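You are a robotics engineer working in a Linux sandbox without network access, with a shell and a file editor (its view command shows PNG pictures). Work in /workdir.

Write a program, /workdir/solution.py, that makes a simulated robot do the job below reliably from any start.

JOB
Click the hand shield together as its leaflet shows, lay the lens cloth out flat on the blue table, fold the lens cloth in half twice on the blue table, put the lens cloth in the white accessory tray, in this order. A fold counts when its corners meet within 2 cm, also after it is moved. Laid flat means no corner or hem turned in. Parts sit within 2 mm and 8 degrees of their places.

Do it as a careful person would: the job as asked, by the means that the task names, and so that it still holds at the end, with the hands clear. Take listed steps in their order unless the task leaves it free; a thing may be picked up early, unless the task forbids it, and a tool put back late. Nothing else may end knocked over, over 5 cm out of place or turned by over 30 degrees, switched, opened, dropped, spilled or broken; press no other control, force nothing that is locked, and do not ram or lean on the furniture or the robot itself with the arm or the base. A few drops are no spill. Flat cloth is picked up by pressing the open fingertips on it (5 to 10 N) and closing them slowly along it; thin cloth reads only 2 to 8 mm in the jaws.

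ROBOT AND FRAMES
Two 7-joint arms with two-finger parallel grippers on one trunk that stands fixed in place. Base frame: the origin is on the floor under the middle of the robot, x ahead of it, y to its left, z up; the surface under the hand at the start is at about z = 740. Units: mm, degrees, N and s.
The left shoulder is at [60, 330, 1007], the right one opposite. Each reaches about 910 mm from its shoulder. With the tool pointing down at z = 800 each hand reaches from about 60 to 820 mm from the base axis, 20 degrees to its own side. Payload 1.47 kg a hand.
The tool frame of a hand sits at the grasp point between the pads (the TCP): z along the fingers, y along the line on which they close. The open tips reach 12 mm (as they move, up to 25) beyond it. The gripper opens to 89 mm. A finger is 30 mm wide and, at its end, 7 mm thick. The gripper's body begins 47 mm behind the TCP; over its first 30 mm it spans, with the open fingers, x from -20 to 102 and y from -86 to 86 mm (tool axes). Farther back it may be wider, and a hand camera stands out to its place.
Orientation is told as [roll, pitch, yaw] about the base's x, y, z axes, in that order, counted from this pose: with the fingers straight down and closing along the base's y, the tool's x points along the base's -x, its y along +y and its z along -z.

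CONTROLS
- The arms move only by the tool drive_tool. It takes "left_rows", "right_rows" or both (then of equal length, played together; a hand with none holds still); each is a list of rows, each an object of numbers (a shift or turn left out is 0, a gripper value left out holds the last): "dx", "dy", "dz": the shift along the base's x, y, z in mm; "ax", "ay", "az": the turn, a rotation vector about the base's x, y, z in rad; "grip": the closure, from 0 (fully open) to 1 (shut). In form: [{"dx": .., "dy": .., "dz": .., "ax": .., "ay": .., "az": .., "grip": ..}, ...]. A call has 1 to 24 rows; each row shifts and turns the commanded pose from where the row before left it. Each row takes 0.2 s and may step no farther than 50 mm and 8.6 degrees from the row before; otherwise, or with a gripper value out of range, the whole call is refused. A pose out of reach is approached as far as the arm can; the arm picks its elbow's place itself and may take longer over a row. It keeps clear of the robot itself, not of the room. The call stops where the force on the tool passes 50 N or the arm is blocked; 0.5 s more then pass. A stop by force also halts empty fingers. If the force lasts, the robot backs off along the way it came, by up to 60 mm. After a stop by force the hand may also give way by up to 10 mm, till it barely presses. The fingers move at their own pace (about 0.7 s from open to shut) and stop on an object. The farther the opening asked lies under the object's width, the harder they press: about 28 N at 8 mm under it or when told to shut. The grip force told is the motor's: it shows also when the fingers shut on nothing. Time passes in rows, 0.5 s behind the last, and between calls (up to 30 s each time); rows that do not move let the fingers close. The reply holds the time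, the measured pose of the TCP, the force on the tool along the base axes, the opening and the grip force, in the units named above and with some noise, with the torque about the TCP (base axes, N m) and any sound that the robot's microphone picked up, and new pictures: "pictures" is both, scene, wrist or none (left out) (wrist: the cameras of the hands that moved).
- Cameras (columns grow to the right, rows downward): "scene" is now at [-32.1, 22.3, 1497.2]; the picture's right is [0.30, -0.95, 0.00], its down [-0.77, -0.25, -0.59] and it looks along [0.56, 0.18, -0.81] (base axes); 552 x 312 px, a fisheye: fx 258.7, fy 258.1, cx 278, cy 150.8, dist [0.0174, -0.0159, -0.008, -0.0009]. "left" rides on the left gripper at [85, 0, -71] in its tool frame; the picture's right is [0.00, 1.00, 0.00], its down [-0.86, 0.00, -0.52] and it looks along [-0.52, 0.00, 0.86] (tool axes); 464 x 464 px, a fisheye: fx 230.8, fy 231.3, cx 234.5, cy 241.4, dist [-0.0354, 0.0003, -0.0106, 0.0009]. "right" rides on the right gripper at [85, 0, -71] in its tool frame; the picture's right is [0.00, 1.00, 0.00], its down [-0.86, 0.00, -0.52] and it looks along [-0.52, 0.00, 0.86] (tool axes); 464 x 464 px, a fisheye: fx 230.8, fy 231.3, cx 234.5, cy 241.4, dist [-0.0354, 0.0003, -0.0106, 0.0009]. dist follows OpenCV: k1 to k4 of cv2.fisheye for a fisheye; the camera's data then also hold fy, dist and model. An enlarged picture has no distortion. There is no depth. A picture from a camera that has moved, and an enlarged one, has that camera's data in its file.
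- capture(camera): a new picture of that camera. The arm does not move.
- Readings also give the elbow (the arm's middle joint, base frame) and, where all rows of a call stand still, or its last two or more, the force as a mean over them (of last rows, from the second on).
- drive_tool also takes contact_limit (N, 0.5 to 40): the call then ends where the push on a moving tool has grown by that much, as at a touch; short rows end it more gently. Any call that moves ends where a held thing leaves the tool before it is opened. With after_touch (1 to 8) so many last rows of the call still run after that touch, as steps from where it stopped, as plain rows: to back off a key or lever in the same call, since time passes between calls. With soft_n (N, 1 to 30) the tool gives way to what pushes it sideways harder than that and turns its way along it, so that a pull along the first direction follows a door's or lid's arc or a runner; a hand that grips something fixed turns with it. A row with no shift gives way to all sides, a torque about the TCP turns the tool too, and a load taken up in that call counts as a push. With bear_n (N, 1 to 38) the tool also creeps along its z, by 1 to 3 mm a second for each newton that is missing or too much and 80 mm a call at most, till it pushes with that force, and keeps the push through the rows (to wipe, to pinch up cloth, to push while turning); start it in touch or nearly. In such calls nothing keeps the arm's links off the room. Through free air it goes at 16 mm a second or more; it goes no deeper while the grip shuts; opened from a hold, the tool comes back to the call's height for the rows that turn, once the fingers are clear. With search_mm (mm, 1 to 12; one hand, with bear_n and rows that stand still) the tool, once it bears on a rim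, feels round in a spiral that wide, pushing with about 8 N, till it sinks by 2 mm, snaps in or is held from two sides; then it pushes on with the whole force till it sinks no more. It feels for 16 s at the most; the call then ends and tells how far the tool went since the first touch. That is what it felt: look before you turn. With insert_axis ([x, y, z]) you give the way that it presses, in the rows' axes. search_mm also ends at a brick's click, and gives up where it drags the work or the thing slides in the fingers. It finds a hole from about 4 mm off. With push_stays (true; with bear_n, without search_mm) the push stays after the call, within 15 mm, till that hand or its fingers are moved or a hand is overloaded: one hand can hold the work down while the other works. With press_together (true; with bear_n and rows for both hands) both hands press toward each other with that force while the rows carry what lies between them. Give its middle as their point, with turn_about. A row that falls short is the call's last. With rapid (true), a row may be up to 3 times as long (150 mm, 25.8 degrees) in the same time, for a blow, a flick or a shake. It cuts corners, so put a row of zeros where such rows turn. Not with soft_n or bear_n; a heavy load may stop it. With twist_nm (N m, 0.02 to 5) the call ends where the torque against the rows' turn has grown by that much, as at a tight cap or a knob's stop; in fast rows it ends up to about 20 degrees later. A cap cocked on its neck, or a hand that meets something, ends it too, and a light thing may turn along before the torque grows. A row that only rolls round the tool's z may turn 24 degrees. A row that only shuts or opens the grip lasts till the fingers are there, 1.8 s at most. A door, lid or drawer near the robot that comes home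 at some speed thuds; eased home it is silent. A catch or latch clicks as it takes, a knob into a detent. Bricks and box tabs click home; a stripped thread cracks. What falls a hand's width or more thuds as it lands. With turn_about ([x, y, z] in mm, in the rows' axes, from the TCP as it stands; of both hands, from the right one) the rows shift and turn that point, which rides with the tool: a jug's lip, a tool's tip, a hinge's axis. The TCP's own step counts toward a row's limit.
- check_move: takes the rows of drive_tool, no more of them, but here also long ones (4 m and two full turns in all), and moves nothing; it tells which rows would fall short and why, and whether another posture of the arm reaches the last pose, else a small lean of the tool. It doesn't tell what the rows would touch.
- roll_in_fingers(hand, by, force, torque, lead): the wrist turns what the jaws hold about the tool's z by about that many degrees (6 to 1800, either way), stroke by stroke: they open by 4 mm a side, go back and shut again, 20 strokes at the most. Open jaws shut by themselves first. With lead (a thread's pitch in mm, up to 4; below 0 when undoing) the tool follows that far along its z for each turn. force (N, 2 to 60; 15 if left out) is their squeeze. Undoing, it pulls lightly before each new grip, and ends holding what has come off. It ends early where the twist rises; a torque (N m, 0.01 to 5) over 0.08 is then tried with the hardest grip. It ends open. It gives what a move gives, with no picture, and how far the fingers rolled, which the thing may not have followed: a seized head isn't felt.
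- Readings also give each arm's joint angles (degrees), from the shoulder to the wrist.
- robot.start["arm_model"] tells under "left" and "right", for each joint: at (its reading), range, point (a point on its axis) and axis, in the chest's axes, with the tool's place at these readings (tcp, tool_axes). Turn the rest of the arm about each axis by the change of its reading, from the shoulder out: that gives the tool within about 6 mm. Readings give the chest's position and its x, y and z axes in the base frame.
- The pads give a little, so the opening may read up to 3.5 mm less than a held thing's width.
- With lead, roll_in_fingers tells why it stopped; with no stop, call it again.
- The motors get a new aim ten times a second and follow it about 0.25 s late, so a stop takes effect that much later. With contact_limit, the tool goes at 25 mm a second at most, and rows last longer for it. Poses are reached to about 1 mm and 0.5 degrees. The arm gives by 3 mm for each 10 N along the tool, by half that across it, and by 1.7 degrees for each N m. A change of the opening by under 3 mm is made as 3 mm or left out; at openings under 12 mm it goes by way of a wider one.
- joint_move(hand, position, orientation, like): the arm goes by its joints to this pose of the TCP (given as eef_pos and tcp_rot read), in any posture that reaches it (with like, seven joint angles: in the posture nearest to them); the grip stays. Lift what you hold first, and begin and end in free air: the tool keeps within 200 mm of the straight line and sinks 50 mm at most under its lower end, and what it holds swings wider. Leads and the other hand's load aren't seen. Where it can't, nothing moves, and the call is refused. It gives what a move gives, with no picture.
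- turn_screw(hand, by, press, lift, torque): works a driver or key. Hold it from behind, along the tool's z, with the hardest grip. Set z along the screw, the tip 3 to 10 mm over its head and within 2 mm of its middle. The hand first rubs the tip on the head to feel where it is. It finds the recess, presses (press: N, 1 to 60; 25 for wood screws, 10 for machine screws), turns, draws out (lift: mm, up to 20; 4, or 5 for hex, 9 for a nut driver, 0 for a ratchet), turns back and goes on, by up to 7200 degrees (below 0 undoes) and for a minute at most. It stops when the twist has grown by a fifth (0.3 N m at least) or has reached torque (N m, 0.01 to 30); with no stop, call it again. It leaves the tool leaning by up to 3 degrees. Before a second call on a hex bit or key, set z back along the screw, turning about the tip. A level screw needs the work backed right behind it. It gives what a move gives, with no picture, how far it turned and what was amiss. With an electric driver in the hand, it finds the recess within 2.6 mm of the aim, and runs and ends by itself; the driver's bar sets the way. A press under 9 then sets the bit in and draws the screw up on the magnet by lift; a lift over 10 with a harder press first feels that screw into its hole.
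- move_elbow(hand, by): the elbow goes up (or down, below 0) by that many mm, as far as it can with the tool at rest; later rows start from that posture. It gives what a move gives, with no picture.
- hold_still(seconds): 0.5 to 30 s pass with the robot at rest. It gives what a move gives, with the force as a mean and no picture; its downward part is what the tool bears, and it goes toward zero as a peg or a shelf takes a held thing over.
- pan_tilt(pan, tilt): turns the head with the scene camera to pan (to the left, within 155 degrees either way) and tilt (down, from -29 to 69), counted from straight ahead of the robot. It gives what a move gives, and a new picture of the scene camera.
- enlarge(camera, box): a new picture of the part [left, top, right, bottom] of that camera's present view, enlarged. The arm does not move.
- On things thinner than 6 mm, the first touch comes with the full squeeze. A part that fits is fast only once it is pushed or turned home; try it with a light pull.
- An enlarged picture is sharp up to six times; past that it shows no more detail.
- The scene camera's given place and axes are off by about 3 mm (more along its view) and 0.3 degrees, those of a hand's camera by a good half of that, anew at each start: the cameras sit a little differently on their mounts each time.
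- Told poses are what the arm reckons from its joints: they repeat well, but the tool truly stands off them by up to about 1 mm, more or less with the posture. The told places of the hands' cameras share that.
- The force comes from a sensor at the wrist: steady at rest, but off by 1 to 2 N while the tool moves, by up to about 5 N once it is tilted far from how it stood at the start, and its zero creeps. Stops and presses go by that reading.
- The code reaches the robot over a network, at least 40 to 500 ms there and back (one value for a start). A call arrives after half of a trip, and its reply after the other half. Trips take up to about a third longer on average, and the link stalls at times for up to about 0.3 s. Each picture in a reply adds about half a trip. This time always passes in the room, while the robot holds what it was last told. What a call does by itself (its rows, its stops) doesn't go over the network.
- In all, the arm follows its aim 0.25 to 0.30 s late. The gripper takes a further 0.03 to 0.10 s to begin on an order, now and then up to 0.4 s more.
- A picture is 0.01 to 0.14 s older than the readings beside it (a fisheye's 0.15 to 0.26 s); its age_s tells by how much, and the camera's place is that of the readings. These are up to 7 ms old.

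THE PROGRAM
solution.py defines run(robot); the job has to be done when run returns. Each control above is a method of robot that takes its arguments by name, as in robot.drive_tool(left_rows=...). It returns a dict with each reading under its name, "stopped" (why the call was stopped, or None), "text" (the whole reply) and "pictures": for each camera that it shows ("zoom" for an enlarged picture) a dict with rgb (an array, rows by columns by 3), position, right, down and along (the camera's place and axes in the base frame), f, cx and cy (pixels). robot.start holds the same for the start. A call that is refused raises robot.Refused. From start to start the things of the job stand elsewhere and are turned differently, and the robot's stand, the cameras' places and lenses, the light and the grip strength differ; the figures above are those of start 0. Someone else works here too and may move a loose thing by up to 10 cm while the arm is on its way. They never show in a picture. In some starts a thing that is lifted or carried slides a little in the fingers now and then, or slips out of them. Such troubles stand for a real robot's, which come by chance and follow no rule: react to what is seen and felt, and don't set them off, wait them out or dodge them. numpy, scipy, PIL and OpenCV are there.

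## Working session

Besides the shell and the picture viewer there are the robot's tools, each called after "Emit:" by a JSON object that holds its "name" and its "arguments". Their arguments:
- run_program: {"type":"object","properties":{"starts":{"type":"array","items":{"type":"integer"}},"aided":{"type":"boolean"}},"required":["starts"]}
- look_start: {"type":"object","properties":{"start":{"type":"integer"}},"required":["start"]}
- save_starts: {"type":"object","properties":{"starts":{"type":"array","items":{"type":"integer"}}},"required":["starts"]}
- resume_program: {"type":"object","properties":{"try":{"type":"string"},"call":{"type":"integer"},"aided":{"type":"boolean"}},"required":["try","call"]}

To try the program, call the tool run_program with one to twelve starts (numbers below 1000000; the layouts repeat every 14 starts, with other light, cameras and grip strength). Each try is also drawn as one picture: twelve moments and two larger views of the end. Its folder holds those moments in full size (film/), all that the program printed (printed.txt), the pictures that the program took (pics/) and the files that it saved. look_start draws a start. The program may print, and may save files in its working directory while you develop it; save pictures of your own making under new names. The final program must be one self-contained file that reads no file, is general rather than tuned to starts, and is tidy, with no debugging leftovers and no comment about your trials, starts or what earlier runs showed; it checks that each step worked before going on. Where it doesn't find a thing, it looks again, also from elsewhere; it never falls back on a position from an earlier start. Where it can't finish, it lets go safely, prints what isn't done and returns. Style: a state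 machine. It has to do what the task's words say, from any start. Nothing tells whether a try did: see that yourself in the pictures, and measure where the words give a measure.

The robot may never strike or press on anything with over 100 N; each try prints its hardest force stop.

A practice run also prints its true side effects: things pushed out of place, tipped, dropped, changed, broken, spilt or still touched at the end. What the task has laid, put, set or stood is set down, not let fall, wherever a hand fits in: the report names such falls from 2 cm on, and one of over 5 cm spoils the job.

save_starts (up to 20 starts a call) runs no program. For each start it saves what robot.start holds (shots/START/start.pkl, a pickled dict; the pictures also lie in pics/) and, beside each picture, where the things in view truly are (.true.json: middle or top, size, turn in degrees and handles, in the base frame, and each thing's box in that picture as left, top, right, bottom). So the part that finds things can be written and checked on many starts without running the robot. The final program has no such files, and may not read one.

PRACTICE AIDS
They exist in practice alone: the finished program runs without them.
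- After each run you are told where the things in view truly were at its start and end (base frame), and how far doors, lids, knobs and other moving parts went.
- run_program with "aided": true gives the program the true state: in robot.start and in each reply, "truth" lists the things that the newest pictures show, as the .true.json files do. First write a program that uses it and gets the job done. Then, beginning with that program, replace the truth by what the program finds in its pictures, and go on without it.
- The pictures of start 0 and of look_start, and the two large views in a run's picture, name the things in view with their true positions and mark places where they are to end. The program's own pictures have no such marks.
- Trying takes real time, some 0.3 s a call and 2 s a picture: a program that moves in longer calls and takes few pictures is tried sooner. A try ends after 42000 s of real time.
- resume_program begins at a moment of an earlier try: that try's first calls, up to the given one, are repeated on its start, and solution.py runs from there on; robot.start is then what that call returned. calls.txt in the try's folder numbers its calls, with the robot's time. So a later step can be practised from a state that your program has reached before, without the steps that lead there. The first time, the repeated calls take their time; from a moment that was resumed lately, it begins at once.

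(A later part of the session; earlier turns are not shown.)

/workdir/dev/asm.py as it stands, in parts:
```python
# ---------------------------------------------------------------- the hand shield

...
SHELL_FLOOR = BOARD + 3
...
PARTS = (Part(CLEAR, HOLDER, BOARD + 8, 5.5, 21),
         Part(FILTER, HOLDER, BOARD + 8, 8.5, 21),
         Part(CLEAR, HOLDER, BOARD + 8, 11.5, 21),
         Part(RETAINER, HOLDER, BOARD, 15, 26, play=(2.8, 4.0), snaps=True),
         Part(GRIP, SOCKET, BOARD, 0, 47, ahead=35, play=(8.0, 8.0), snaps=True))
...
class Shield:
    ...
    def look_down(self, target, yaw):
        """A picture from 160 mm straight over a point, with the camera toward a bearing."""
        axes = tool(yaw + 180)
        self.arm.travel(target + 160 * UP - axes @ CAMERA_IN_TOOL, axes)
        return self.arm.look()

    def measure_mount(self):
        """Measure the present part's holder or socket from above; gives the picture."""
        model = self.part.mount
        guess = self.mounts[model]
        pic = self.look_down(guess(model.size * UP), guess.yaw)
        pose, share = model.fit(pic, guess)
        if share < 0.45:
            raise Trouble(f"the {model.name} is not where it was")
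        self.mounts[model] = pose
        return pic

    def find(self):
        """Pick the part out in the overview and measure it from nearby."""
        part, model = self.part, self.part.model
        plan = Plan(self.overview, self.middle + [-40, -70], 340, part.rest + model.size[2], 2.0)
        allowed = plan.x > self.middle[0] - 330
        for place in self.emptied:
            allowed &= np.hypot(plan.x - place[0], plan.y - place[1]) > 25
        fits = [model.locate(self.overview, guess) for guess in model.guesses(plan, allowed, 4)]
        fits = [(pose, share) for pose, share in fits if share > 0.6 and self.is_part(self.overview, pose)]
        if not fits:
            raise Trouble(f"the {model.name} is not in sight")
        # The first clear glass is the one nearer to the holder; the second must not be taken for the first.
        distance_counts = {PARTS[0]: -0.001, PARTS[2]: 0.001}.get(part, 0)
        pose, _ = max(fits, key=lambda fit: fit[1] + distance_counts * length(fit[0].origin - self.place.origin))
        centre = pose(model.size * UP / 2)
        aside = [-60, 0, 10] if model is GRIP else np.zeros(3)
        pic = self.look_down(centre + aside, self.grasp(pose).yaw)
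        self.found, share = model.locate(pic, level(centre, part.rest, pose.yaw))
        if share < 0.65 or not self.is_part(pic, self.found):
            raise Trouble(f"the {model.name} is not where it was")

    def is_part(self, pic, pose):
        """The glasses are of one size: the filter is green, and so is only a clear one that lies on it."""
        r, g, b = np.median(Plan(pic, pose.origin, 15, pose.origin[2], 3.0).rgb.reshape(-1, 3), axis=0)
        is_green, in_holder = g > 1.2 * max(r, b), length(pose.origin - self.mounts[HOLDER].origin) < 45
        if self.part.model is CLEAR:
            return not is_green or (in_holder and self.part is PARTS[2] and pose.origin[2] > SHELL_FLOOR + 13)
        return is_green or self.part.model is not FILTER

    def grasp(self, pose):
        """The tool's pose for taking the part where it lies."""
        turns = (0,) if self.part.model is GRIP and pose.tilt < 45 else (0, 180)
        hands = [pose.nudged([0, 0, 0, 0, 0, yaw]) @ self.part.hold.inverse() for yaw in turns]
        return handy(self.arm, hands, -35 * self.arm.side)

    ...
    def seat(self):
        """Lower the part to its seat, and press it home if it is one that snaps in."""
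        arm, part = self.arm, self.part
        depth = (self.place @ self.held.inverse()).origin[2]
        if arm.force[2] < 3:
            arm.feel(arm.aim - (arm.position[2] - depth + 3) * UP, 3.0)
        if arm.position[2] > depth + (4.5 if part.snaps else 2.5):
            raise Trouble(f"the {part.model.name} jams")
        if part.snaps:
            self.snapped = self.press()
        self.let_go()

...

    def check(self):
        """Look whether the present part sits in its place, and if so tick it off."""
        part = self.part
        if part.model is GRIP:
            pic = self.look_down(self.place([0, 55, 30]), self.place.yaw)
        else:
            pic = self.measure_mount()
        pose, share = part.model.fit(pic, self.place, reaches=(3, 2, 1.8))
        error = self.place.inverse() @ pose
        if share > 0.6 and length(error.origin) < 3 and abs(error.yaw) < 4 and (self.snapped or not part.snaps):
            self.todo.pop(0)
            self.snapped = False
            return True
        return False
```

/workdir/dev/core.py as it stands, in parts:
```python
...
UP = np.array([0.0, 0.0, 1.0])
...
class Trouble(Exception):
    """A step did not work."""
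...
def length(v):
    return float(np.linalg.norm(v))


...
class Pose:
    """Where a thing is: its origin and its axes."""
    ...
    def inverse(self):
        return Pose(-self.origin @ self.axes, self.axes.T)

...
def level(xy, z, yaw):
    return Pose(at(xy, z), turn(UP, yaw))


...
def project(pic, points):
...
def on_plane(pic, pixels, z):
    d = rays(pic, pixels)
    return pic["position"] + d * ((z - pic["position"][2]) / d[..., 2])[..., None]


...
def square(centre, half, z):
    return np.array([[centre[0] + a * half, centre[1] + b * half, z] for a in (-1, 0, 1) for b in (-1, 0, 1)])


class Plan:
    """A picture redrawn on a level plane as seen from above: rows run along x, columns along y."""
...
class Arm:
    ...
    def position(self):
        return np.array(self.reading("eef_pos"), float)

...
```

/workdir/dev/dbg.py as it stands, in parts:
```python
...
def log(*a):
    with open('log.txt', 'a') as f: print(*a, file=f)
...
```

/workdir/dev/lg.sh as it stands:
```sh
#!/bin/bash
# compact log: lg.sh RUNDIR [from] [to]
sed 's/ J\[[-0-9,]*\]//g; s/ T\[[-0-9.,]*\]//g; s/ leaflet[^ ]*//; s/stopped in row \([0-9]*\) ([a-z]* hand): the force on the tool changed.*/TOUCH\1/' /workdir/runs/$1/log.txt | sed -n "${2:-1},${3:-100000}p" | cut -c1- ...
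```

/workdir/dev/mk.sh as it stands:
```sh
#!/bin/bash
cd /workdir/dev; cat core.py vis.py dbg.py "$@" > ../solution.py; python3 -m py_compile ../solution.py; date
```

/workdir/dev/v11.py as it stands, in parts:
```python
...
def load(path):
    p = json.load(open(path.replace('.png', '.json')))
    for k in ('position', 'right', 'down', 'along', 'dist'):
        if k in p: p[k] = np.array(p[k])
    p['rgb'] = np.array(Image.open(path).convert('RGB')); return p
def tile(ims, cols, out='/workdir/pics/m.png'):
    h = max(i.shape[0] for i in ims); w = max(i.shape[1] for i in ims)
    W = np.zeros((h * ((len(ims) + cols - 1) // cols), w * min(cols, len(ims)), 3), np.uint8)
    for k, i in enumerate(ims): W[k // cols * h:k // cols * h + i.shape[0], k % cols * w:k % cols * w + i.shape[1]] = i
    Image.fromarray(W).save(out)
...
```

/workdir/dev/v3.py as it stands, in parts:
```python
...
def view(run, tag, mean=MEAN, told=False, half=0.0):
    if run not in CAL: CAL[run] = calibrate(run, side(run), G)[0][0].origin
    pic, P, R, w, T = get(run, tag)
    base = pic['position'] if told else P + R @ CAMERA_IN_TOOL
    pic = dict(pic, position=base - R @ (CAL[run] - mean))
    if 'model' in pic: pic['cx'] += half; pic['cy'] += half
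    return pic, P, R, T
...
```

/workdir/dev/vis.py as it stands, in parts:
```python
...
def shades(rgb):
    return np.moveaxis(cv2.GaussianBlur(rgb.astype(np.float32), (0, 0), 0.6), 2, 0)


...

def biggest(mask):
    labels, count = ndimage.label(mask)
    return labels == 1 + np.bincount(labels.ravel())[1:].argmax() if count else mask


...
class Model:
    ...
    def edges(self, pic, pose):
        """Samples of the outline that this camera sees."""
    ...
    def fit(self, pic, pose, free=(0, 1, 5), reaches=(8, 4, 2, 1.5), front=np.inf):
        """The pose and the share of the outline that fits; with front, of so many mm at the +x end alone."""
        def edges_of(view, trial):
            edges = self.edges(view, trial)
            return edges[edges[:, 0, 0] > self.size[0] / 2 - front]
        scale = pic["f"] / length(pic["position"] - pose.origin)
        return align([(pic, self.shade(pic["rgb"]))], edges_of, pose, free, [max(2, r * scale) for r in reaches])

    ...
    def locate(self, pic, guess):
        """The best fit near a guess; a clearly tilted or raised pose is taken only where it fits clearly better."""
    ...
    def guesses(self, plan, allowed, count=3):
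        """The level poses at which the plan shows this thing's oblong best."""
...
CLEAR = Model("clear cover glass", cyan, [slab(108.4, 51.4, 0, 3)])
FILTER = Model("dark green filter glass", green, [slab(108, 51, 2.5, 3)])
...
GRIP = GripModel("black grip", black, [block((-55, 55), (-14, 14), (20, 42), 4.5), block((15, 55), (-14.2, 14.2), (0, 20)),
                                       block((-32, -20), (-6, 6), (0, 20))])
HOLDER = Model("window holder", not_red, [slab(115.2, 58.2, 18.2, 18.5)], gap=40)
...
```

```bash
cd /workdir; for s in 42 52 46 49 44 53; do echo "=== $s"; dev/lg.sh 027_start$s | grep -A4 -E "== CHECK_PART" | grep -E "fit|pic|!!" | cut -c1-150; done; cat > dev/v15.py <<'E'
from v11 import *
ims=[]
for s in (42,52,46,49,44,53):
    run='/workdir/runs/027_start%d'%s
    L=open(run+'/log.txt').read().split('== CHECK_PART')[1:]
    for l in L[:2]:
        tag=l.split('  pic ')[1].split()[0]
        pic,P,R,w,T=pickle.load(open(run+'/p_'+tag+'.pkl','rb'))
        im=cv2.resize(pic['rgb'][40:230,160:310],None,fx=2,fy=2,interpolation=cv2.INTER_CUBIC)
        cv2.putText(im,'%d %s'%(s,tag[:3]),(5,15),0,0.5,(255,255,255)); ims.append(im)
tile(ims,6)
E
cd dev; python v15.py
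```

```text
=== 42
  pic 006_measure_mount cover[600,208,760]y-90t0 green[560,12,759]y-90t0 cover[480,12,759]y-90t0 glass[360,-14,756]y65t0 shield[346,214,762]y180t104 s
    fit window holder [600.3 207.5 753. ] yaw -90.2 moved [0.62 0.68 0.  ] [ 0.  0. -0.] share 1.00
    fit clear cover glass [600.7 207.9 758.5] yaw -90.5 moved [-0.4   0.32  0.  ] [ 0.   0.  -0.2] share 0.62
  pic 010_measure_mount cover[601,208,760]y-90t0 green[600,208,763]y-90t0 cover[480,12,759]y-90t0 glass[360,-14,756]y65t0 shield[346,214,762]y180t104 
    fit window holder [600.1 207.5 753. ] yaw -90.3 moved [0.66 0.26 0.  ] [ 0.  0. -0.] share 1.00
    fit dark green filter glass [600.  210.8 761.5] yaw -87.5 moved [-3.23 -0.11  0.  ] [0.  0.  2.7] share 0.45
=== 52
  pic 006_measure_mount cover[600,207,760]y-90t0 green[560,12,759]y-90t0 cover[480,12,759]y-90t0 glass[355,-69,753]y83t8 shield[374,258,764]y22t90 shi
    fit window holder [601.3 207.9 753. ] yaw -90.2 moved [0.38 0.76 0.  ] [ 0.  0. -0.] share 1.00
    fit clear cover glass [601.  207.8 758.5] yaw -90.2 moved [ 0.1  -0.27  0.  ] [0. 0. 0.] share 0.42
=== 46
  pic 016_measure_mount cover[649,58,760]y-90t0 green[650,58,763]y-90t0 cover[530,-138,759]y-90t0 glass[412,-225,753]y81t7 shield[434,55,771]y0t0 shie
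    fit window holder [650.   56.6 753. ] yaw 89.6 moved [-0.22 -0.08  0.  ] [0. 0. 0.] share 1.00
    fit dark green filter glass [651.5  53.6 761.5] yaw 89.2 moved [-2.97 -1.51  0.  ] [ 0.   0.  -0.4] share 0.41
=== 49
  pic 006_measure_mount cover[649,7,760]y-90t0 green[610,-188,759]y-90t0 cover[530,-188,759]y-90t0 glass[446,-244,756]y113t0 shield[434,5,771]y0t0 shi
    fit window holder [650.    6.9 753. ] yaw 89.8 moved [-0.25 -0.17  0.  ] [ 0.   0.  -0.2] share 0.99
    fit clear cover glass [649.9   6.3 758.5] yaw 89.9 moved [-0.57  0.07  0.  ] [0. 0. 0.] share 0.52
=== 44
  pic 009_measure_mount cover[600,208,760]y-90t0 green[560,12,759]y-90t0 cover[480,12,759]y-90t0 glass[383,-55,756]y46t0 shield[384,205,771]y0t0 shiel
    fit window holder [600.3 206.8 753. ] yaw -90.3 moved [0.93 0.37 0.  ] [ 0.   0.  -0.1] share 1.00
    fit clear cover glass [600.8 207.4 758.5] yaw -91.1 moved [-0.65  0.47  0.  ] [ 0.   0.  -0.8] share 0.65
  pic 013_measure_mount cover[601,208,760]y-90t0 green[600,208,763]y-90t0 cover[480,12,759]y-90t0 glass[383,-55,756]y46t0 shield[384,205,771]y0t0 shie
    fit window holder [600.4 206.8 753. ] yaw -90.2 moved [0.64 0.84 0.  ] [0. 0. 0.] share 1.00
    fit dark green filter glass [599.3 211.  761.5] yaw -85.9 moved [-4.24 -1.16  0.  ] [0.  0.  4.3] share 0.42
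=== 53
  pic 006_measure_mount cover[650,8,760]y-90t0 green[610,-188,759]y-90t0 cover[530,-188,759]y-90t0 glass[419,-261,755]y-126t9 shield[434,5,771]y0t0 sh
    fit window holder [650.1   7.7 753. ] yaw 90.0 moved [0.45 0.38 0.  ] [0.  0.  0.1] share 1.00
    fit clear cover glass [650.4   7.3 758.5] yaw 91.3 moved [-0.47 -0.33  0.  ] [0.  0.  1.2] share 0.58
  pic 017_measure_mount cover[651,8,760]y-90t0 green[651,8,763]y-90t0 cover[530,-187,759]y-90t0 glass[419,-261,755]y-126t9 shield[434,5,771]y0t0 shiel
    fit window holder [650.1   7.2 753. ] yaw 90.1 moved [0.38 0.2  0.  ] [0.  0.  0.1] share 1.00
    fit dark green filter glass [651.6   4.1 761.5] yaw 89.6 moved [-3.02 -1.46  0.  ] [ 0.   0.  -0.4] share 0.41
```

View /workdir/pics/m.png

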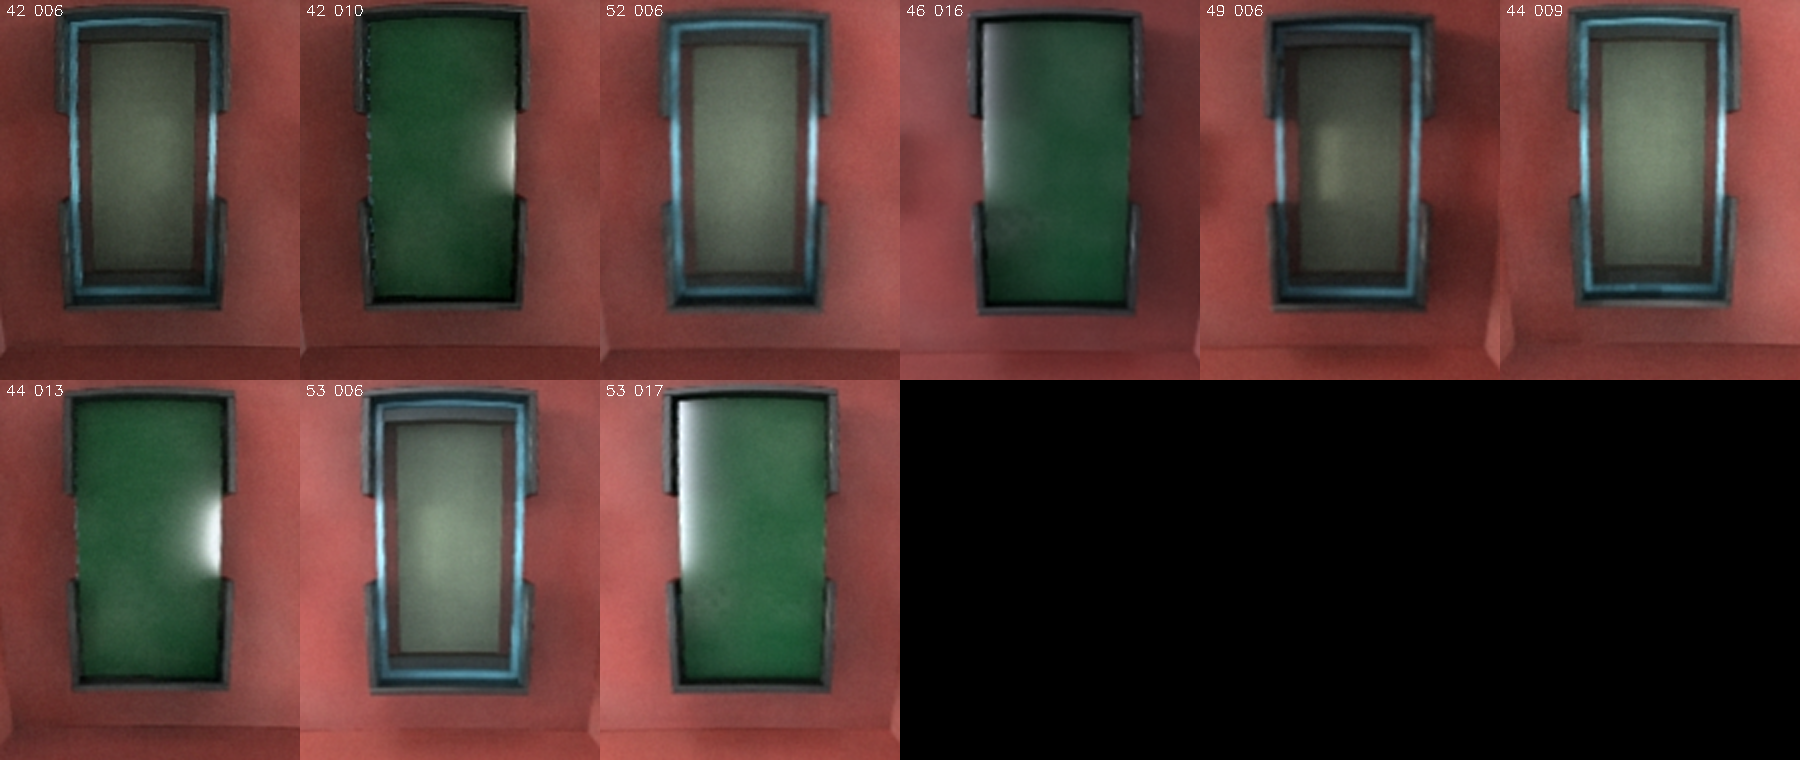

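```bash
cd /workdir/dev; cat > v16.py <<'E'
from v11 import *
for run in sorted(glob.glob('/workdir/runs/02[67]_start*')):
    for f in sorted(glob.glob(run + '/p_*mount.pkl')):
        pic, P, R, w, T = pickle.load(open(f, 'rb')); tag = f.split('/')[-1][2:-4]
        sh = [t for t in T if t['name']=='hand shield']
        c = np.array(sh[0]['centre']); t = c + [46, 0, -13]
        h, s = HOLDER.fit(pic, level(t, 753, 90))
        inside=[(q['name'][:5], q['centre'][2], q['tilt']) for q in T if 'glass' in q['name'] and length(np.array(q['centre'][:2])-t[:2])<50]
        out=[]
        for part in (PARTS[0],PARTS[2]):
            place=h@part.seat
            e=CLEAR.edges(pic,place); px=project(pic,place(e[:,0]-1.5*e[:,2]))
            r,g,b=[ndimage.map_coordinates(c,px.T[::-1],order=1) for c in shades(pic['rgb'])]
            v=(b-np.maximum(r,0.8*g))/(b+20)
            out.append('%5.2f %5.2f %5.2f'%tuple(np.percentile(v,[20,50,80])))
        r, g, b = np.median(Plan(pic, h.origin, 15, 763, 3.0).rgb.reshape(-1, 3), axis=0)
        print(run[-11:], tag[:3], 's %.2f'%s, *out, 'green %.2f'%(g/max(r,b)), inside, sep=' | ')
E
python v16.py; for s in 52 49 46; do dev/lg.sh 027_start$s 2>/dev/null; done | head -0
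```

```text
026_start42 | 002 | s 1.00 | -0.83 -0.60 -0.03 | -0.84 -0.47 -0.05 | green 0.98 | []
026_start42 | 004 | s 1.00 | -0.80 -0.61 -0.03 | -0.76 -0.49 -0.06 | green 0.97 | []
026_start42 | 009 | s 1.00 | -0.91 -0.59 -0.03 | -0.89 -0.46 -0.05 | green 0.96 | []
026_start42 | 013 | s 0.55 | -0.23  0.04  0.21 | -0.41 -0.14  0.14 | green 1.12 | [('clear', 773.0, 0)]
026_start42 | 015 | s 0.55 | -0.24  0.06  0.21 | -0.39 -0.07  0.13 | green 1.14 | [('clear', 773.0, 0)]
026_start42 | 017 | s 0.55 | -0.25  0.04  0.20 | -0.36 -0.10  0.13 | green 1.12 | [('clear', 773.0, 0)]
026_start46 | 002 | s 1.00 | -0.68 -0.43  0.05 | -0.62 -0.37  0.04 | green 0.98 | []
026_start46 | 007 | s 1.00 | -0.66 -0.44  0.05 | -0.58 -0.37  0.03 | green 0.98 | []
026_start46 | 012 | s 1.00 | -0.66 -0.45  0.05 | -0.64 -0.37  0.03 | green 0.98 | []
026_start46 | 015 | s 0.81 | -0.43 -0.09  0.10 | -0.42 -0.01  0.09 | green 1.10 | [('clear', 774.0, 23)]
026_start46 | 017 | s 0.83 | -0.44 -0.16  0.10 | -0.40 -0.05  0.08 | green 1.09 | [('clear', 774.0, 23)]
026_start49 | 002 | s 1.00 | -0.90 -0.54 -0.02 | -0.80 -0.56 -0.04 | green 0.92 | []
026_start49 | 007 | s 0.96 | -0.93 -0.57 -0.02 | -0.84 -0.50 -0.06 | green 0.93 | []
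026_start49 | 011 | s 1.00 |  0.17  0.20  0.23 |  0.16  0.20  0.23 | green 1.06 | [('clear', 760.0, 0)]
026_start49 | 015 | s 0.99 |  0.18  0.22  0.24 |  0.18  0.23  0.24 | green 1.06 | [('clear', 760.0, 0)]
026_start49 | 019 | s 0.96 | -0.15 -0.10  0.04 | -0.11 -0.07  0.01 | green 1.52 | [('clear', 760.0, 0), ('dark ', 763.0, 0)]
026_start49 | 021 | s 1.00 | -0.14 -0.09  0.03 | -0.10 -0.05  0.01 | green 1.51 | [('clear', 760.0, 0), ('dark ', 763.0, 0)]
026_start49 | 024 | s 0.98 | -0.14 -0.10  0.04 | -0.11 -0.06  0.01 | green 1.51 | [('clear', 760.0, 0), ('dark ', 763.0, 0)]
026_start52 | 002 | s 1.00 | -0.83 -0.49  0.00 | -0.82 -0.41 -0.02 | green 0.97 | []
026_start52 | 007 | s 1.00 | -0.79 -0.54  0.00 | -0.76 -0.49 -0.03 | green 0.96 | []
026_start52 | 012 | s 1.00 | -0.79 -0.54  0.00 | -0.78 -0.46 -0.01 | green 0.96 | []
026_start52 | 015 | s 1.00 | -0.80 -0.58  0.00 | -0.76 -0.48 -0.02 | green 0.96 | []
026_start52 | 020 | s 1.00 | -0.84 -0.58 -0.00 | -0.83 -0.45 -0.02 | green 0.96 | []
027_start42 | 002 | s 1.00 | -0.82 -0.55 -0.03 | -0.83 -0.45 -0.05 | green 0.98 | []
027_start42 | 006 | s 1.00 |  0.18  0.21  0.22 |  0.18  0.20  0.22 | green 1.12 | [('clear', 760.0, 0)]
027_start42 | 010 | s 1.00 | -0.16 -0.12 -0.08 | -0.13 -0.08 -0.03 | green 1.54 | [('clear', 760.0, 0), ('dark ', 763.0, 0)]
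027_start42 | 012 | s 1.00 | -0.16 -0.13 -0.09 | -0.13 -0.08 -0.03 | green 1.53 | [('clear', 760.0, 0), ('dark ', 763.0, 0)]
027_start42 | 015 | s 1.00 | -0.16 -0.13 -0.09 | -0.14 -0.08 -0.04 | green 1.52 | [('clear', 760.0, 0), ('dark ', 763.0, 0)]
027_start42 | 018 | s 1.00 | -0.16 -0.12 -0.09 | -0.12 -0.08 -0.03 | green 1.52 | [('clear', 760.0, 0), ('dark ', 763.0, 0)]
027_start42 | 021 | s 1.00 | -0.16 -0.13 -0.08 | -0.12 -0.07 -0.03 | green 1.50 | [('clear', 760.0, 0), ('dark ', 763.0, 0)]
027_start44 | 002 | s 1.00 | -0.79 -0.59  0.01 | -0.82 -0.56 -0.03 | green 0.98 | []
027_start44 | 005 | s 1.00 | -0.82 -0.56  0.01 | -0.78 -0.51 -0.03 | green 0.98 | []
027_start44 | 009 | s 1.00 |  0.22  0.22  0.23 |  0.21  0.23  0.23 | green 1.12 | [('clear', 760.0, 0)]
027_start44 | 013 | s 1.00 | -0.14 -0.12 -0.07 | -0.12 -0.09 -0.05 | green 1.42 | [('clear', 760.0, 0), ('dark ', 763.0, 0)]
027_start44 | 015 | s 1.00 | -0.14 -0.11 -0.06 | -0.11 -0.08 -0.04 | green 1.41 | [('clear', 760.0, 0), ('dark ', 763.0, 0)]
027_start44 | 018 | s 1.00 | -0.14 -0.11 -0.06 | -0.11 -0.09 -0.04 | green 1.43 | [('clear', 760.0, 0), ('dark ', 763.0, 0)]
027_start44 | 021 | s 1.00 | -0.14 -0.11 -0.06 | -0.11 -0.09 -0.04 | green 1.43 | [('clear', 760.0, 0), ('dark ', 763.0, 0)]
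027_start46 | 002 | s 1.00 | -0.63 -0.43  0.05 | -0.56 -0.36  0.03 | green 0.98 | []
027_start46 | 007 | s 1.00 |  0.21  0.25  0.28 |  0.22  0.26  0.27 | green 1.11 | [('clear', 760.0, 0)]
027_start46 | 012 | s 1.00 |  0.24  0.26  0.28 |  0.24  0.26  0.28 | green 1.10 | [('clear', 760.0, 0)]
027_start46 | 016 | s 1.00 | -0.09 -0.04  0.07 | -0.07 -0.02  0.06 | green 1.37 | [('clear', 760.0, 0), ('dark ', 763.0, 0)]
027_start46 | 018 | s 1.00 | -0.09 -0.04  0.07 | -0.06 -0.02  0.04 | green 1.40 | [('clear', 760.0, 0), ('dark ', 763.0, 0)]
027_start46 | 021 | s 1.00 | -0.09 -0.04  0.07 | -0.06 -0.02  0.06 | green 1.37 | [('clear', 760.0, 0), ('dark ', 763.0, 0)]
027_start49 | 002 | s 0.97 | -0.84 -0.57 -0.02 | -0.76 -0.53 -0.06 | green 0.92 | []
027_start49 | 006 | s 0.99 |  0.13  0.22  0.23 |  0.18  0.21  0.23 | green 1.07 | [('clear', 760.0, 0)]
027_start49 | 008 | s 0.97 |  0.14  0.21  0.23 |  0.18  0.21  0.23 | green 1.07 | [('clear', 760.0, 0)]
027_start49 | 013 | s 1.00 |  0.14  0.21  0.23 |  0.19  0.21  0.23 | green 1.06 | [('clear', 760.0, 0)]
027_start49 | 016 | s 0.97 |  0.16  0.22  0.23 |  0.19  0.22  0.23 | green 1.07 | [('clear', 760.0, 0)]
027_start49 | 019 | s 0.98 |  0.14  0.20  0.23 |  0.17  0.20  0.22 | green 1.06 | [('clear', 760.0, 0)]
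027_start52 | 002 | s 1.00 | -0.76 -0.53  0.00 | -0.75 -0.42 -0.01 | green 0.96 | []
027_start52 | 006 | s 1.00 |  0.21  0.22  0.23 |  0.19  0.23  0.24 | green 1.12 | [('clear', 760.0, 0)]
027_start52 | 008 | s 1.00 |  0.22  0.23  0.24 |  0.20  0.23  0.24 | green 1.10 | [('clear', 760.0, 0)]
027_start52 | 013 | s 1.00 |  0.22  0.23  0.24 |  0.20  0.23  0.24 | green 1.11 | [('clear', 760.0, 0)]
027_start52 | 016 | s 0.99 |  0.21  0.23  0.24 |  0.20  0.23  0.24 | green 1.11 | [('clear', 760.0, 0)]
027_start52 | 021 | s 1.00 |  0.20  0.22  0.24 |  0.20  0.23  0.24 | green 1.11 | [('clear', 760.0, 0)]
027_start53 | 002 | s 1.00 | -0.69 -0.48  0.04 | -0.65 -0.40  0.00 | green 0.98 | []
027_start53 | 006 | s 1.00 |  0.23  0.24  0.25 |  0.22  0.24  0.25 | green 1.13 | [('clear', 760.0, 0)]
027_start53 | 008 | s 1.00 |  0.23  0.24  0.24 |  0.22  0.24  0.25 | green 1.14 | [('clear', 760.0, 0)]
027_start53 | 013 | s 1.00 |  0.22  0.23  0.24 |  0.21  0.24  0.25 | green 1.13 | [('clear', 760.0, 0)]
027_start53 | 017 | s 1.00 | -0.13 -0.08  0.05 | -0.11 -0.07  0.03 | green 1.42 | [('clear', 760.0, 0), ('dark ', 763.0, 0)]
027_start53 | 019 | s 1.00 | -0.14 -0.08  0.03 | -0.11 -0.07  0.01 | green 1.43 | [('clear', 760.0, 0), ('dark ', 763.0, 0)]
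027_start53 | 022 | s 1.00 | -0.13 -0.08  0.05 | -0.11 -0.06  0.03 | green 1.43 | [('clear', 760.0, 0), ('dark ', 763.0, 0)]
```

```bash
cd /workdir; dev/lg.sh 027_start46 | sed 's/ l \[3[23][0-9.]*,4[78][^w]*w88.8.0..//' | grep -B22 "jams" | head -30;  dev/lg.sh 027_start44 | grep -B9 -m1 "not where" ; dev/lg.sh 027_start46 | grep -B3 -A12 "left the tool" | head -24
```

```text
    locate dark green filter glass [436.8  53.3 759.5] yaw 90.6 tilt 0.0 share 0.50
t46.6 r [607.2,-223.0,848.3] [0.1,-0.1,-90.1] F[-0.1,0.2,0.3] w70.3/0.1  
  pic 008_find cover[649,58,760]y-90t0 green[610,-138,759]y-90t0 cover[530,-138,759]y-90t0 glass[412,-225,753]y81t7 shield[434,55,771]y0t0 shield[604,58,766]y-90t0
    locate dark green filter glass [ 610.3 -138.9  759.5] yaw 89.7 tilt 0.0 share 0.83
== PICK_PART
t48.2 r [610.3,-138.4,824.0] [0.2,-0.1,-90.1] F[0.1,0.2,0.3] w65.5/0.0  
t50.7 r [610.1,-138.1,779.2] [0.1,-0.1,-90.1] F[0.0,0.6,0.1] w65.5/0.0  
t52.4 r [610.0,-138.2,779.5] [0.2,-0.1,-90.1] F[0.0,0.6,0.3] w50.9/16.1  
== LINE_UP
t53.5 r [610.3,-138.8,821.1] [0.1,-0.1,-90.1] F[0.0,0.4,-0.5] w50.9/16.3  
t55.5 r [650.8,57.3,821.8] [0.2,-0.1,-90.1] F[0.0,0.1,-0.1] w50.9/16.3  
  pic 009_size_up cover[649,58,760]y-90t0 green[651,57,802]y-90t0 cover[530,-138,759]y-90t0 glass[412,-225,753]y81t7 shield[434,55,771]y0t0 shield[604,58,766]y-90t0
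    fit dark green filter glass [651.   56.2 801.1] yaw 89.9 moved [-1.04 -0.08  0.32] [0.  0.4 0. ] share 0.92
t56.8 r [650.5,58.0,807.4] [0.2,0.4,-90.1] F[0.1,0.3,-0.3] w50.9/16.6  
t57.9 r [650.6,58.4,798.3] [0.2,0.4,-90.1] F[0.0,0.4,-0.2] w50.9/16.1  
t58.9 r [650.5,58.4,797.8] [0.2,0.4,-90.1] F[0.0,0.3,0.1] w50.9/16.4  
  pic 010_line_up cover[649,58,760]y-90t0 green[650,58,778]y-90t1 cover[530,-138,759]y-90t0 glass[412,-225,753]y81t7 shield[434,55,771]y0t0 shield[604,58,766]y-90t0
    fit window holder [650.8  56.9 753. ] yaw 89.6 moved [ 0.08 -0.12  0.  ] [0. 0. 0.] share 0.85
    fit dark green filter glass [650.7  56.6 777.1] yaw 89.9 moved [-0.88  0.    0.  ] [0. 0. 0.] share 0.63
t60.9 r [650.4,57.8,789.9] [0.2,0.4,-90.1] F[-0.1,0.3,-0.1] w50.9/16.6  
== SEAT_PART
t62.2 r [650.6,58.2,784.7] [0.2,0.4,-90.1] F[0.1,0.0,0.7] w50.9/16.5 TOUCH3
!! the dark green filter glass jams
    fit window holder [600.3 207.  753. ] yaw -90.2 moved [0.87 0.29 0.  ] [0.  0.  1.3] share 1.00
== FIND_PART
    locate clear cover glass [482.   16.1 775.3] yaw 89.5 tilt 4.4 share 0.98
    locate clear cover glass [636.5  14.5 771.8] yaw 90.9 tilt 4.1 share 0.99
    locate clear cover glass [561.1  10.7 759.5] yaw 90.0 tilt 0.0 share 1.00
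    locate clear cover glass [600.4 202.5 787.6] yaw 91.5 tilt 10.2 share 0.83
t18.4 l [598.7,287.4,877.5] [0.0,0.0,91.4] F[0.1,-0.2,0.1] w70.0/0.0  
  pic 003_find cover[640,12,759]y-90t0 green[560,12,759]y-90t0 cover[480,12,759]y-90t0 glass[383,-55,756]y46t0 shield[384,205,771]y0t0 shield[554,208,766]y-90t0
    locate clear cover glass [597.7 205.  775.6] yaw 100.1 tilt 35.7 share 0.31
!! the clear cover glass is not where it was
    fit window holder [650.7  56.8 753. ] yaw 89.6 moved [-0.01 -0.18  0.  ] [0. 0. 0.] share 0.85
    fit clear cover glass [649.8  57.9 777.7] yaw 89.7 moved [ 0.16  0.   -0.  ] [0. 0. 0.] share 0.97
t32.4 r [650.6,56.8,797.5] [-0.2,0.5,-90.3] F[0.0,0.5,-0.2] w51.1/16.6  
t34.1 r [650.7,57.0,790.8] [0.2,0.5,-90.7] F[0.0,0.3,0.5] w46.3/0.1 stopped in row 6 (right hand): the held thing left the tool; the comma 
!! stopped in row 6 (right hand): the held thing left the tool; the commanded pose is now the measured one
t35.5 r [650.4,57.5,843.5] [0.2,0.5,-90.6] F[0.0,0.4,-0.3] w58.3/0.2  
t36.7 l [330.3,480.0,1019.9] [0.2,0.0,179.8] F[-0.1,0.0,0.0] w88.8/0.0 r [650.6,57.3,843.3] [0.2,0.5,-90.7] F[-0.1,0.3,0.2] w58.3/0.1  
== SURVEY
t40.0 r [442.9,39.3,1027.9] [-0.1,8.0,-179.9] F[0.2,0.4,0.2] w70.3/0.0  
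  pic 006_survey cover[649,58,760]y-90t0 green[610,-138,759]y-90t0 cover[530,-138,759]y-90t0 glass[412,-225,753]y81t7 shield[434,55,771]y0t0 shield[604,58,766]y-90t0
    locate window holder [647.5  57.1 764.6] yaw 87.8 tilt 12.5 share 0.97
    locate window holder [620.7  85.5 762.2] yaw -0.1 tilt 0.0 share 0.34
    locate window holder [604.7  34.1 818. ] yaw 177.0 tilt 26.5 share 0.47
t43.7 r [643.3,-26.9,860.6] [-0.3,0.0,-92.2] F[0.0,0.2,0.1] w70.3/0.1  
  pic 007_measure_mount cover[649,58,760]y-90t0 green[610,-138,759]y-90t0 cover[530,-138,759]y-90t0 glass[412,-225,753]y81t7 shield[434,55,771]y0t0 shield[604,58,766]y-90t0
    fit window holder [650.7  56.8 753. ] yaw 89.6 moved [-1.1  -4.23  0.  ] [0.  0.  1.8] share 1.00
    fit clear cover glass [650.4  55.9 758.5] yaw 89.9 moved [-0.91  0.25  0.  ] [0.  0.  0.3] share 0.72
```

```bash
cd /workdir/dev; python - <<'E'
s=open('vis.py').read()
s=s.replace('''def biggest(mask):''','''def colours(pic, points):
    """Red, green and blue where the picture shows these points."""
    pixels = project(pic, points)
    return [ndimage.map_coordinates(shade, pixels.T[::-1], order=1) for shade in shades(pic["rgb"])]


def biggest(mask):''')
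open('vis.py','w').write(s)
s=open('asm.py').read()
a=s.index("    def measure_mount(self):"); b=s.index("    def grasp(self, pose):")
s=s[:a]+'''    def measure_mount(self):
        """Measure the present part's holder or socket from above; gives the picture and the share of the rim in view."""
        model = self.part.mount
        guess = self.mounts[model]
        pic = self.look_down(guess(model.size * UP), guess.yaw)
        pose, share = model.fit(pic, guess)
        if share < 0.45:
            raise Trouble(f"the {model.name} is not where it was")
        self.mounts[model] = pose
        return pic, share

    def candidates(self):
        """Where the overview may show the present part. The first glass may lie on the holder, and then comes first."""
        part, model = self.part, self.part.model
        plan = Plan(self.overview, self.middle + [-40, -70], 340, part.rest + model.size[2], 2.0)
        allowed = plan.x > self.middle[0] - 330
        for place in self.emptied:
            allowed &= np.hypot(plan.x - place[0], plan.y - place[1]) > 25
        ranked = []
        for guess in model.guesses(plan, allowed, 4):
            pose, share = model.locate(self.overview, guess)
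            if share > 0.6 and self.is_part(self.overview, pose):
                middle = on_plane(self.overview, project(self.overview, pose(model.size * UP / 2)), part.rest + model.size[2] / 2)
                distance = length(middle - self.place.origin) * {PARTS[0]: 1, PARTS[2]: -1}.get(part, 0)
                ranked.append((distance / 1500 - share, Pose(pose.origin + middle - pose(model.size * UP / 2), pose.axes)))
        return [pose for _, pose in sorted(ranked, key=lambda item: item[0])]

    def find(self):
        """Look at the candidates from nearby, and measure the one that is the part."""
        part, model = self.part, self.part.model
        for pose in self.candidates():
            centre = pose(model.size * UP / 2)
            pic = self.look_down(centre + ([-60, 0, 10] if model is GRIP else 0), self.grasp(pose).yaw)
            self.found, share = model.locate(pic, level(centre, part.rest, pose.yaw))
            if share > 0.65 and self.is_part(pic, self.found):
                return
        raise Trouble(f"the {model.name} is not in sight")

    def is_part(self, pic, pose):
        """The glasses are of one size: the filter is green, and so is only a clear one that lies on it."""
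        r, g, b = np.median(colours(pic, square(pose.origin, 12, pose.origin[2])), axis=1)
        is_green, in_holder = g > 1.25 * max(r, b), length(pose.origin - self.mounts[HOLDER].origin) < 45
        if self.part.model is CLEAR:
            return not is_green or (in_holder and self.part is PARTS[2] and pose.origin[2] > SHELL_FLOOR + 13)
        return is_green or self.part.model is not FILTER

'''+s[b:]
s=s.replace("if arm.position[2] > depth + (4.5 if part.snaps else 2.5):","if arm.position[2] > depth + 4.5:")
a=s.index("    def check(self):")
s=s[:a]+'''    def sits(self):
        """Look whether the present part is in its place. A glass leaves the rim free; a clear one has a blue border."""
        model = self.part.model
        pic, rim = (self.look_down(self.place([0, 55, 30]), self.place.yaw), 0) if model is GRIP else self.measure_mount()
        if model is FILTER:
            return rim > 0.88 and self.is_part(pic, self.place)
        if model is CLEAR:
            edges = model.edges(pic, self.place)
            r, g, b = colours(pic, self.place(edges[:, 0] - 1.5 * edges[:, 2]))
            return rim > 0.88 and np.percentile((b - np.maximum(r, 0.8 * g)) / (b + 20), 25) > 0.05
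        pose, share = model.fit(pic, self.place, reaches=(3, 2, 1.8))
        error = self.place.inverse() @ pose
        return self.snapped and share > 0.6 and length(error.origin) < 3 and abs(error.yaw) < 4

    def check(self):
        """Tick the present part off if it sits."""
        done = self.sits()
        if done:
            self.todo.pop(0)
            self.snapped = False
        return done
'''
open('asm.py','w').write(s)
E
./mk.sh asm.py top_asm.py
```

```text
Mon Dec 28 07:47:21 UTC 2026
```

Emit:
{"name": "run_program", "arguments": {"starts": [42,52,46,49,44,53], "aided": true}}

```text
start 42: the program ran to its end; ended at 400 s after 270 calls; force stops 0; side effects: none; picture: runs/028_start42/film.png
truly, at the start (base frame, mm): clear cover glass middle [640.0, 12.0, 759.0], turned -90.0 degrees; dark green filter glass middle [560.0, 12.0, 759.0], turned -90.0 degrees; clear cover glass middle [480.0, 12.0, 759.0], turned -90.0 degrees; yellow glass retainer middle [360.0, -14.0, 756.0], turned 65.0 degrees; black shield grip middle [346.0, 214.0, 762.0], turned 180.0 degrees; lens cloth middle [489.0, 511.0, 760.0], its own corners [[486.0, 614.0, 741.0], [547.0, 531.0, 741.0], [427.0, 400.0, 741.0], [446.0, 423.0, 780.0]], 22% lying open; blue table top [670.0, 490.0, 740.0], turned -90.0 degrees; white accessory tray top [519.0, 743.0, 744.0], turned -71.0 degrees; hand shield middle [554.0, 208.0, 766.0], turned -90.0 degrees; short kitting board middle [520.0, 130.0, 749.0], turned -90.0 degrees; shield leaflet middle [833.0, 427.0, 873.0], turned -97.0 degrees
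truly, at the end (base frame, mm): dark green filter glass middle [597.0, 202.0, 763.0], turned -92.0 degrees; clear cover glass middle [598.0, 202.0, 766.0], turned -91.0 degrees; yellow glass retainer middle [357.0, -20.0, 756.0], turned 64.0 degrees; black shield grip middle [346.0, 214.0, 762.0], turned 180.0 degrees; lens cloth middle [489.0, 511.0, 760.0], its own corners [[486.0, 614.0, 741.0], [547.0, 531.0, 741.0], [427.0, 400.0, 741.0], [446.0, 423.0, 780.0]], 22% lying open; short kitting board middle [520.0, 130.0, 749.0], turned -90.0 degrees; hand shield middle [551.0, 203.0, 766.0], turned -91.0 degrees
LINE_UP the yellow retainer does not go in
LINE_UP the yellow retainer does not go in
SEAT_PART the yellow retainer jams
LINE_UP the yellow retainer does not go in
LINE_UP the yellow retainer does not go in
GIVE_UP 399.8

start 52: the program ran to its end; ended at 337 s after 248 calls; force stops 0; side effects: none; picture: runs/028_start52/film.png
truly, at the start (base frame, mm): clear cover glass middle [640.0, 12.0, 759.0], turned -90.0 degrees; dark green filter glass middle [560.0, 12.0, 759.0], turned -90.0 degrees; clear cover glass middle [480.0, 12.0, 759.0], turned -90.0 degrees; yellow glass retainer middle [355.0, -69.0, 753.0], turned 83.0 degrees; black shield grip middle [374.0, 258.0, 764.0], turned 21.0 degrees; lens cloth middle [520.0, 543.0, 760.0], its own corners [[517.0, 641.0, 741.0], [579.0, 552.0, 741.0], [447.0, 447.0, 742.0], [474.0, 462.0, 744.0]], 26% lying open; blue table top [670.0, 490.0, 740.0], turned -90.0 degrees; white accessory tray top [512.0, 785.0, 744.0], turned -105.0 degrees; hand shield middle [554.0, 208.0, 766.0], turned -90.0 degrees; short kitting board middle [520.0, 130.0, 749.0], turned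 -90.0 degrees; shield leaflet middle [803.0, 402.0, 873.0], turned -91.0 degrees
truly, at the end (base frame, mm): dark green filter glass middle [598.0, 218.0, 763.0], turned -89.0 degrees; clear cover glass middle [598.0, 217.0, 766.0], turned -89.0 degrees; yellow glass retainer middle [353.0, -71.0, 753.0], turned 84.0 degrees; black shield grip middle [374.0, 258.0, 764.0], turned 23.0 degrees; lens cloth middle [520.0, 543.0, 760.0], its own corners [[517.0, 641.0, 741.0], [579.0, 552.0, 741.0], [447.0, 447.0, 742.0], [474.0, 462.0, 744.0]], 26% lying open; blue table top [670.0, 490.0, 740.0], turned -90.0 degrees; short kitting board middle [520.0, 130.0, 749.0], turned -90.0 degrees; hand shield middle [551.0, 217.0, 766.0], turned -89.0 degrees
LINE_UP the yellow retainer does not go in
LINE_UP the part has slid in the fingers
LINE_UP the yellow retainer does not go in
LINE_UP the yellow retainer does not go in
LINE_UP the yellow retainer does not go in
GIVE_UP 337.3

start 46: the program ran to its end; ended at 169 s after 123 calls; force stops 0; side effects: none; picture: runs/028_start46/film.png
truly, at the start (base frame, mm): clear cover glass middle [690.0, -138.0, 759.0], turned -90.0 degrees; dark green filter glass middle [610.0, -138.0, 759.0], turned -90.0 degrees; clear cover glass middle [530.0, -138.0, 759.0], turned -90.0 degrees; yellow glass retainer middle [412.0, -225.0, 753.0], turned 81.0 degrees; black shield grip middle [434.0, 55.0, 771.0], turned 0.0 degrees; lens cloth middle [524.0, 328.0, 759.0], its own corners [[500.0, 421.0, 741.0], [573.0, 345.0, 741.0], [487.0, 219.0, 741.0], [482.0, 248.0, 741.0]], 19% lying open; blue table top [720.0, 340.0, 740.0], turned -90.0 degrees; white accessory tray top [551.0, 582.0,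 744.0], turned -72.0 degrees; short kitting board middle [570.0, -20.0, 749.0], turned -90.0 degrees; hand shield middle [604.0, 58.0, 766.0], turned -90.0 degrees
truly, at the end (base frame, mm): clear cover glass middle [650.0, 58.0, 760.0], turned -90.0 degrees; dark green filter glass middle [650.0, 58.0, 763.0], turned -90.0 degrees; clear cover glass middle [650.0, 58.0, 766.0], turned -90.0 degrees; yellow glass retainer middle [563.0, -19.0, 779.0], turned 63.0 degrees; black shield grip middle [434.0, 55.0, 771.0], turned 0.0 degrees; lens cloth middle [524.0, 328.0, 759.0], its own corners [[500.0, 421.0, 741.0], [573.0, 345.0, 741.0], [487.0, 219.0, 741.0], [482.0, 248.0, 741.0]], 19% lying open; blue table top [720.0, 340.0, 740.0], turned -90.0 degrees; white accessory tray top [551.0, 582.0, 744.0], turned -72.0 degrees; short kitting board middle [570.0, -20.0, 749.0], turned -90.0 degrees; hand shield middle [604.0, 58.0, 766.0], turned -90.0 degrees; white accessory tray middle [551.0, 582.0, 755.0], turned -72.0 degrees; shield leaflet middle [902.0, 272.0, 873.0], turned -93.0 degrees
LINE_UP stopped in row 7 (right hand): the held thing left the tool; the commanded pose is now the measured one
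SURVEY the window holder is not in sight
LINE_UP the part has slid in the fingers
SURVEY the window holder is not in sight
LINE_UP the part has slid in the fingers
GIVE_UP 169.1

start 49: the program ran to its end; ended at 289 s after 190 calls; force stops 0; side effects: none; picture: runs/028_start49/film.png
truly, at the start (base frame, mm): clear cover glass middle [690.0, -188.0, 759.0], turned -90.0 degrees; dark green filter glass middle [610.0, -188.0, 759.0], turned -90.0 degrees; clear cover glass middle [530.0, -188.0, 759.0], turned -90.0 degrees; yellow glass retainer middle [446.0, -244.0, 756.0], turned 113.0 degrees; black shield grip middle [434.0, 5.0, 771.0], turned 0.0 degrees; lens cloth middle [575.0, 262.0, 760.0], its own corners [[566.0, 359.0, 741.0], [634.0, 281.0, 743.0], [538.0, 159.0, 741.0], [574.0, 181.0, 760.0]], 19% lying open; blue table top [720.0, 290.0, 740.0], turned -90.0 degrees; white accessory tray top [634.0, 535.0, 744.0], turned -92.0 degrees; hand shield middle [604.0, 8.0, 766.0], turned -90.0 degrees; short kitting board middle [570.0, -70.0, 749.0], turned -90.0 degrees; shield leaflet middle [885.0, 170.0, 873.0], turned -81.0 degrees; white accessory tray middle [634.0, 535.0, 755.0], turned -92.0 degrees
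truly, at the end (base frame, mm): clear cover glass middle [651.0, 6.0, 760.0], turned -91.0 degrees; dark green filter glass middle [651.0, 6.0, 763.0], turned -91.0 degrees; clear cover glass middle [650.0, 5.0, 766.0], turned -91.0 degrees; yellow glass retainer middle [655.0, 8.0, 778.0], turned 91.0 degrees; black shield grip middle [434.0, 5.0, 771.0], turned 0.0 degrees; lens cloth middle [575.0, 262.0, 760.0], its own corners [[566.0, 359.0, 741.0], [634.0, 281.0, 743.0], [538.0, 159.0, 741.0], [574.0, 181.0, 760.0]], 19% lying open; blue table top [720.0, 290.0, 740.0], turned -90.0 degrees; white accessory tray top [634.0, 535.0, 744.0], turned -92.0 degrees; hand shield middle [604.0, 6.0, 766.0], turned -91.0 degrees; short kitting board middle [570.0, -70.0, 749.0], turned -90.0 degrees; shield leaflet middle [885.0, 170.0, 873.0], turned -81.0 degrees; white accessory tray middle [634.0, 535.0, 755.0], turned -92.0 degrees
LINE_UP the clear cover glass does not go in
LINE_UP stopped in row 1 (right hand): the held thing left the tool; the commanded pose is now the measured one
LINE_UP the yellow retainer does not go in
FIND_PART the right hand does not reach [605. 178. 845.]
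FIND_PART the right hand does not reach [596. 173. 845.]
GIVE_UP 289.3

start 44: the program ran to its end; ended at 331 s after 239 calls; force stops 0; side effects: none; picture: runs/028_start44/film.png
truly, at the start (base frame, mm): clear cover glass middle [640.0, 12.0, 759.0], turned -90.0 degrees; dark green filter glass middle [560.0, 12.0, 759.0], turned -90.0 degrees; clear cover glass middle [480.0, 12.0, 759.0], turned -90.0 degrees; yellow glass retainer middle [383.0, -55.0, 756.0], turned 46.0 degrees; black shield grip middle [384.0, 205.0, 771.0], turned 0.0 degrees; lens cloth middle [461.0, 463.0, 760.0], its own corners [[434.0, 566.0, 741.0], [471.0, 438.0, 741.0], [422.0, 347.0, 741.0], [493.0, 382.0, 770.0]], 21% lying open; blue table top [670.0, 490.0, 740.0], turned -90.0 degrees; white accessory tray top [500.0, 763.0, 744.0], turned -86.0 degrees; short kitting board middle [520.0, 130.0, 749.0], turned -90.0 degrees; hand shield middle [554.0, 208.0, 766.0], turned -90.0 degrees
truly, at the end (base frame, mm): clear cover glass middle [598.0, 212.0, 760.0], turned -90.0 degrees; dark green filter glass middle [598.0, 212.0, 763.0], turned -90.0 degrees; clear cover glass middle [597.0, 211.0, 766.0], turned -90.0 degrees; yellow glass retainer middle [384.0, -54.0, 756.0], turned 49.0 degrees; black shield grip middle [384.0, 205.0, 771.0], turned 0.0 degrees; lens cloth middle [461.0, 463.0, 760.0], its own corners [[434.0, 566.0, 741.0], [471.0, 438.0, 741.0], [422.0, 347.0, 741.0], [493.0, 382.0, 770.0]], 21% lying open; blue table top [670.0, 490.0, 740.0], turned -90.0 degrees; short kitting board middle [520.0, 130.0, 749.0], turned -90.0 degrees; hand shield middle [551.0, 212.0, 766.0], turned -90.0 degrees
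LINE_UP the yellow retainer does not go in
LINE_UP the yellow retainer does not go in
LINE_UP the part has slid in the fingers
LINE_UP the yellow retainer does not go in
LINE_UP the part has slid in the fingers
GIVE_UP 331.4

start 53: the program ran to its end; ended at 358 s after 221 calls; force stops 0; side effects: none; picture: runs/028_start53/film.png
truly, at the start (base frame, mm): clear cover glass middle [690.0, -188.0, 759.0], turned -90.0 degrees; dark green filter glass middle [610.0, -188.0, 759.0], turned -90.0 degrees; clear cover glass middle [530.0, -188.0, 759.0], turned -90.0 degrees; yellow glass retainer middle [419.0, -261.0, 755.0], turned -126.0 degrees; black shield grip middle [434.0, 5.0, 771.0], turned 0.0 degrees; lens cloth middle [609.0, 289.0, 760.0], its own corners [[601.0, 386.0, 741.0], [653.0, 289.0, 742.0], [552.0, 202.0, 742.0], [566.0, 228.0, 778.0]], 18% lying open; blue table top [720.0, 290.0, 740.0], turned -90.0 degrees; white accessory tray top [596.0, 521.0, 744.0], turned -103.0 degrees; short kitting board middle [570.0, -70.0, 749.0], turned -90.0 degrees; hand shield middle [604.0, 8.0, 766.0], turned -90.0 degrees
truly, at the end (base frame, mm): clear cover glass middle [648.0, 6.0, 760.0], turned -90.0 degrees; dark green filter glass middle [648.0, 6.0, 763.0], turned -90.0 degrees; clear cover glass middle [648.0, 7.0, 766.0], turned -90.0 degrees; yellow glass retainer middle [416.0, -262.0, 754.0], turned -125.0 degrees; black shield grip middle [434.0, 5.0, 771.0], turned 0.0 degrees; lens cloth middle [609.0, 289.0, 760.0], its own corners [[601.0, 386.0, 741.0], [653.0, 289.0, 742.0], [552.0, 202.0, 742.0], [566.0, 228.0, 778.0]], 18% lying open; blue table top [720.0, 290.0, 740.0], turned -90.0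 degrees; white accessory tray top [596.0, 521.0, 744.0], turned -103.0 degrees; short kitting board middle [570.0, -70.0, 749.0], turned -90.0 degrees; hand shield middle [602.0, 7.0, 766.0], turned -90.0 degrees; white accessory tray middle [596.0, 521.0, 755.0], turned -103.0 degrees
LINE_UP the part has slid in the fingers
LINE_UP the clear cover glass does not go in
LINE_UP the part has slid in the fingers
LINE_UP the yellow retainer does not go in
LINE_UP the part has slid in the fingers
GIVE_UP 358.1
```

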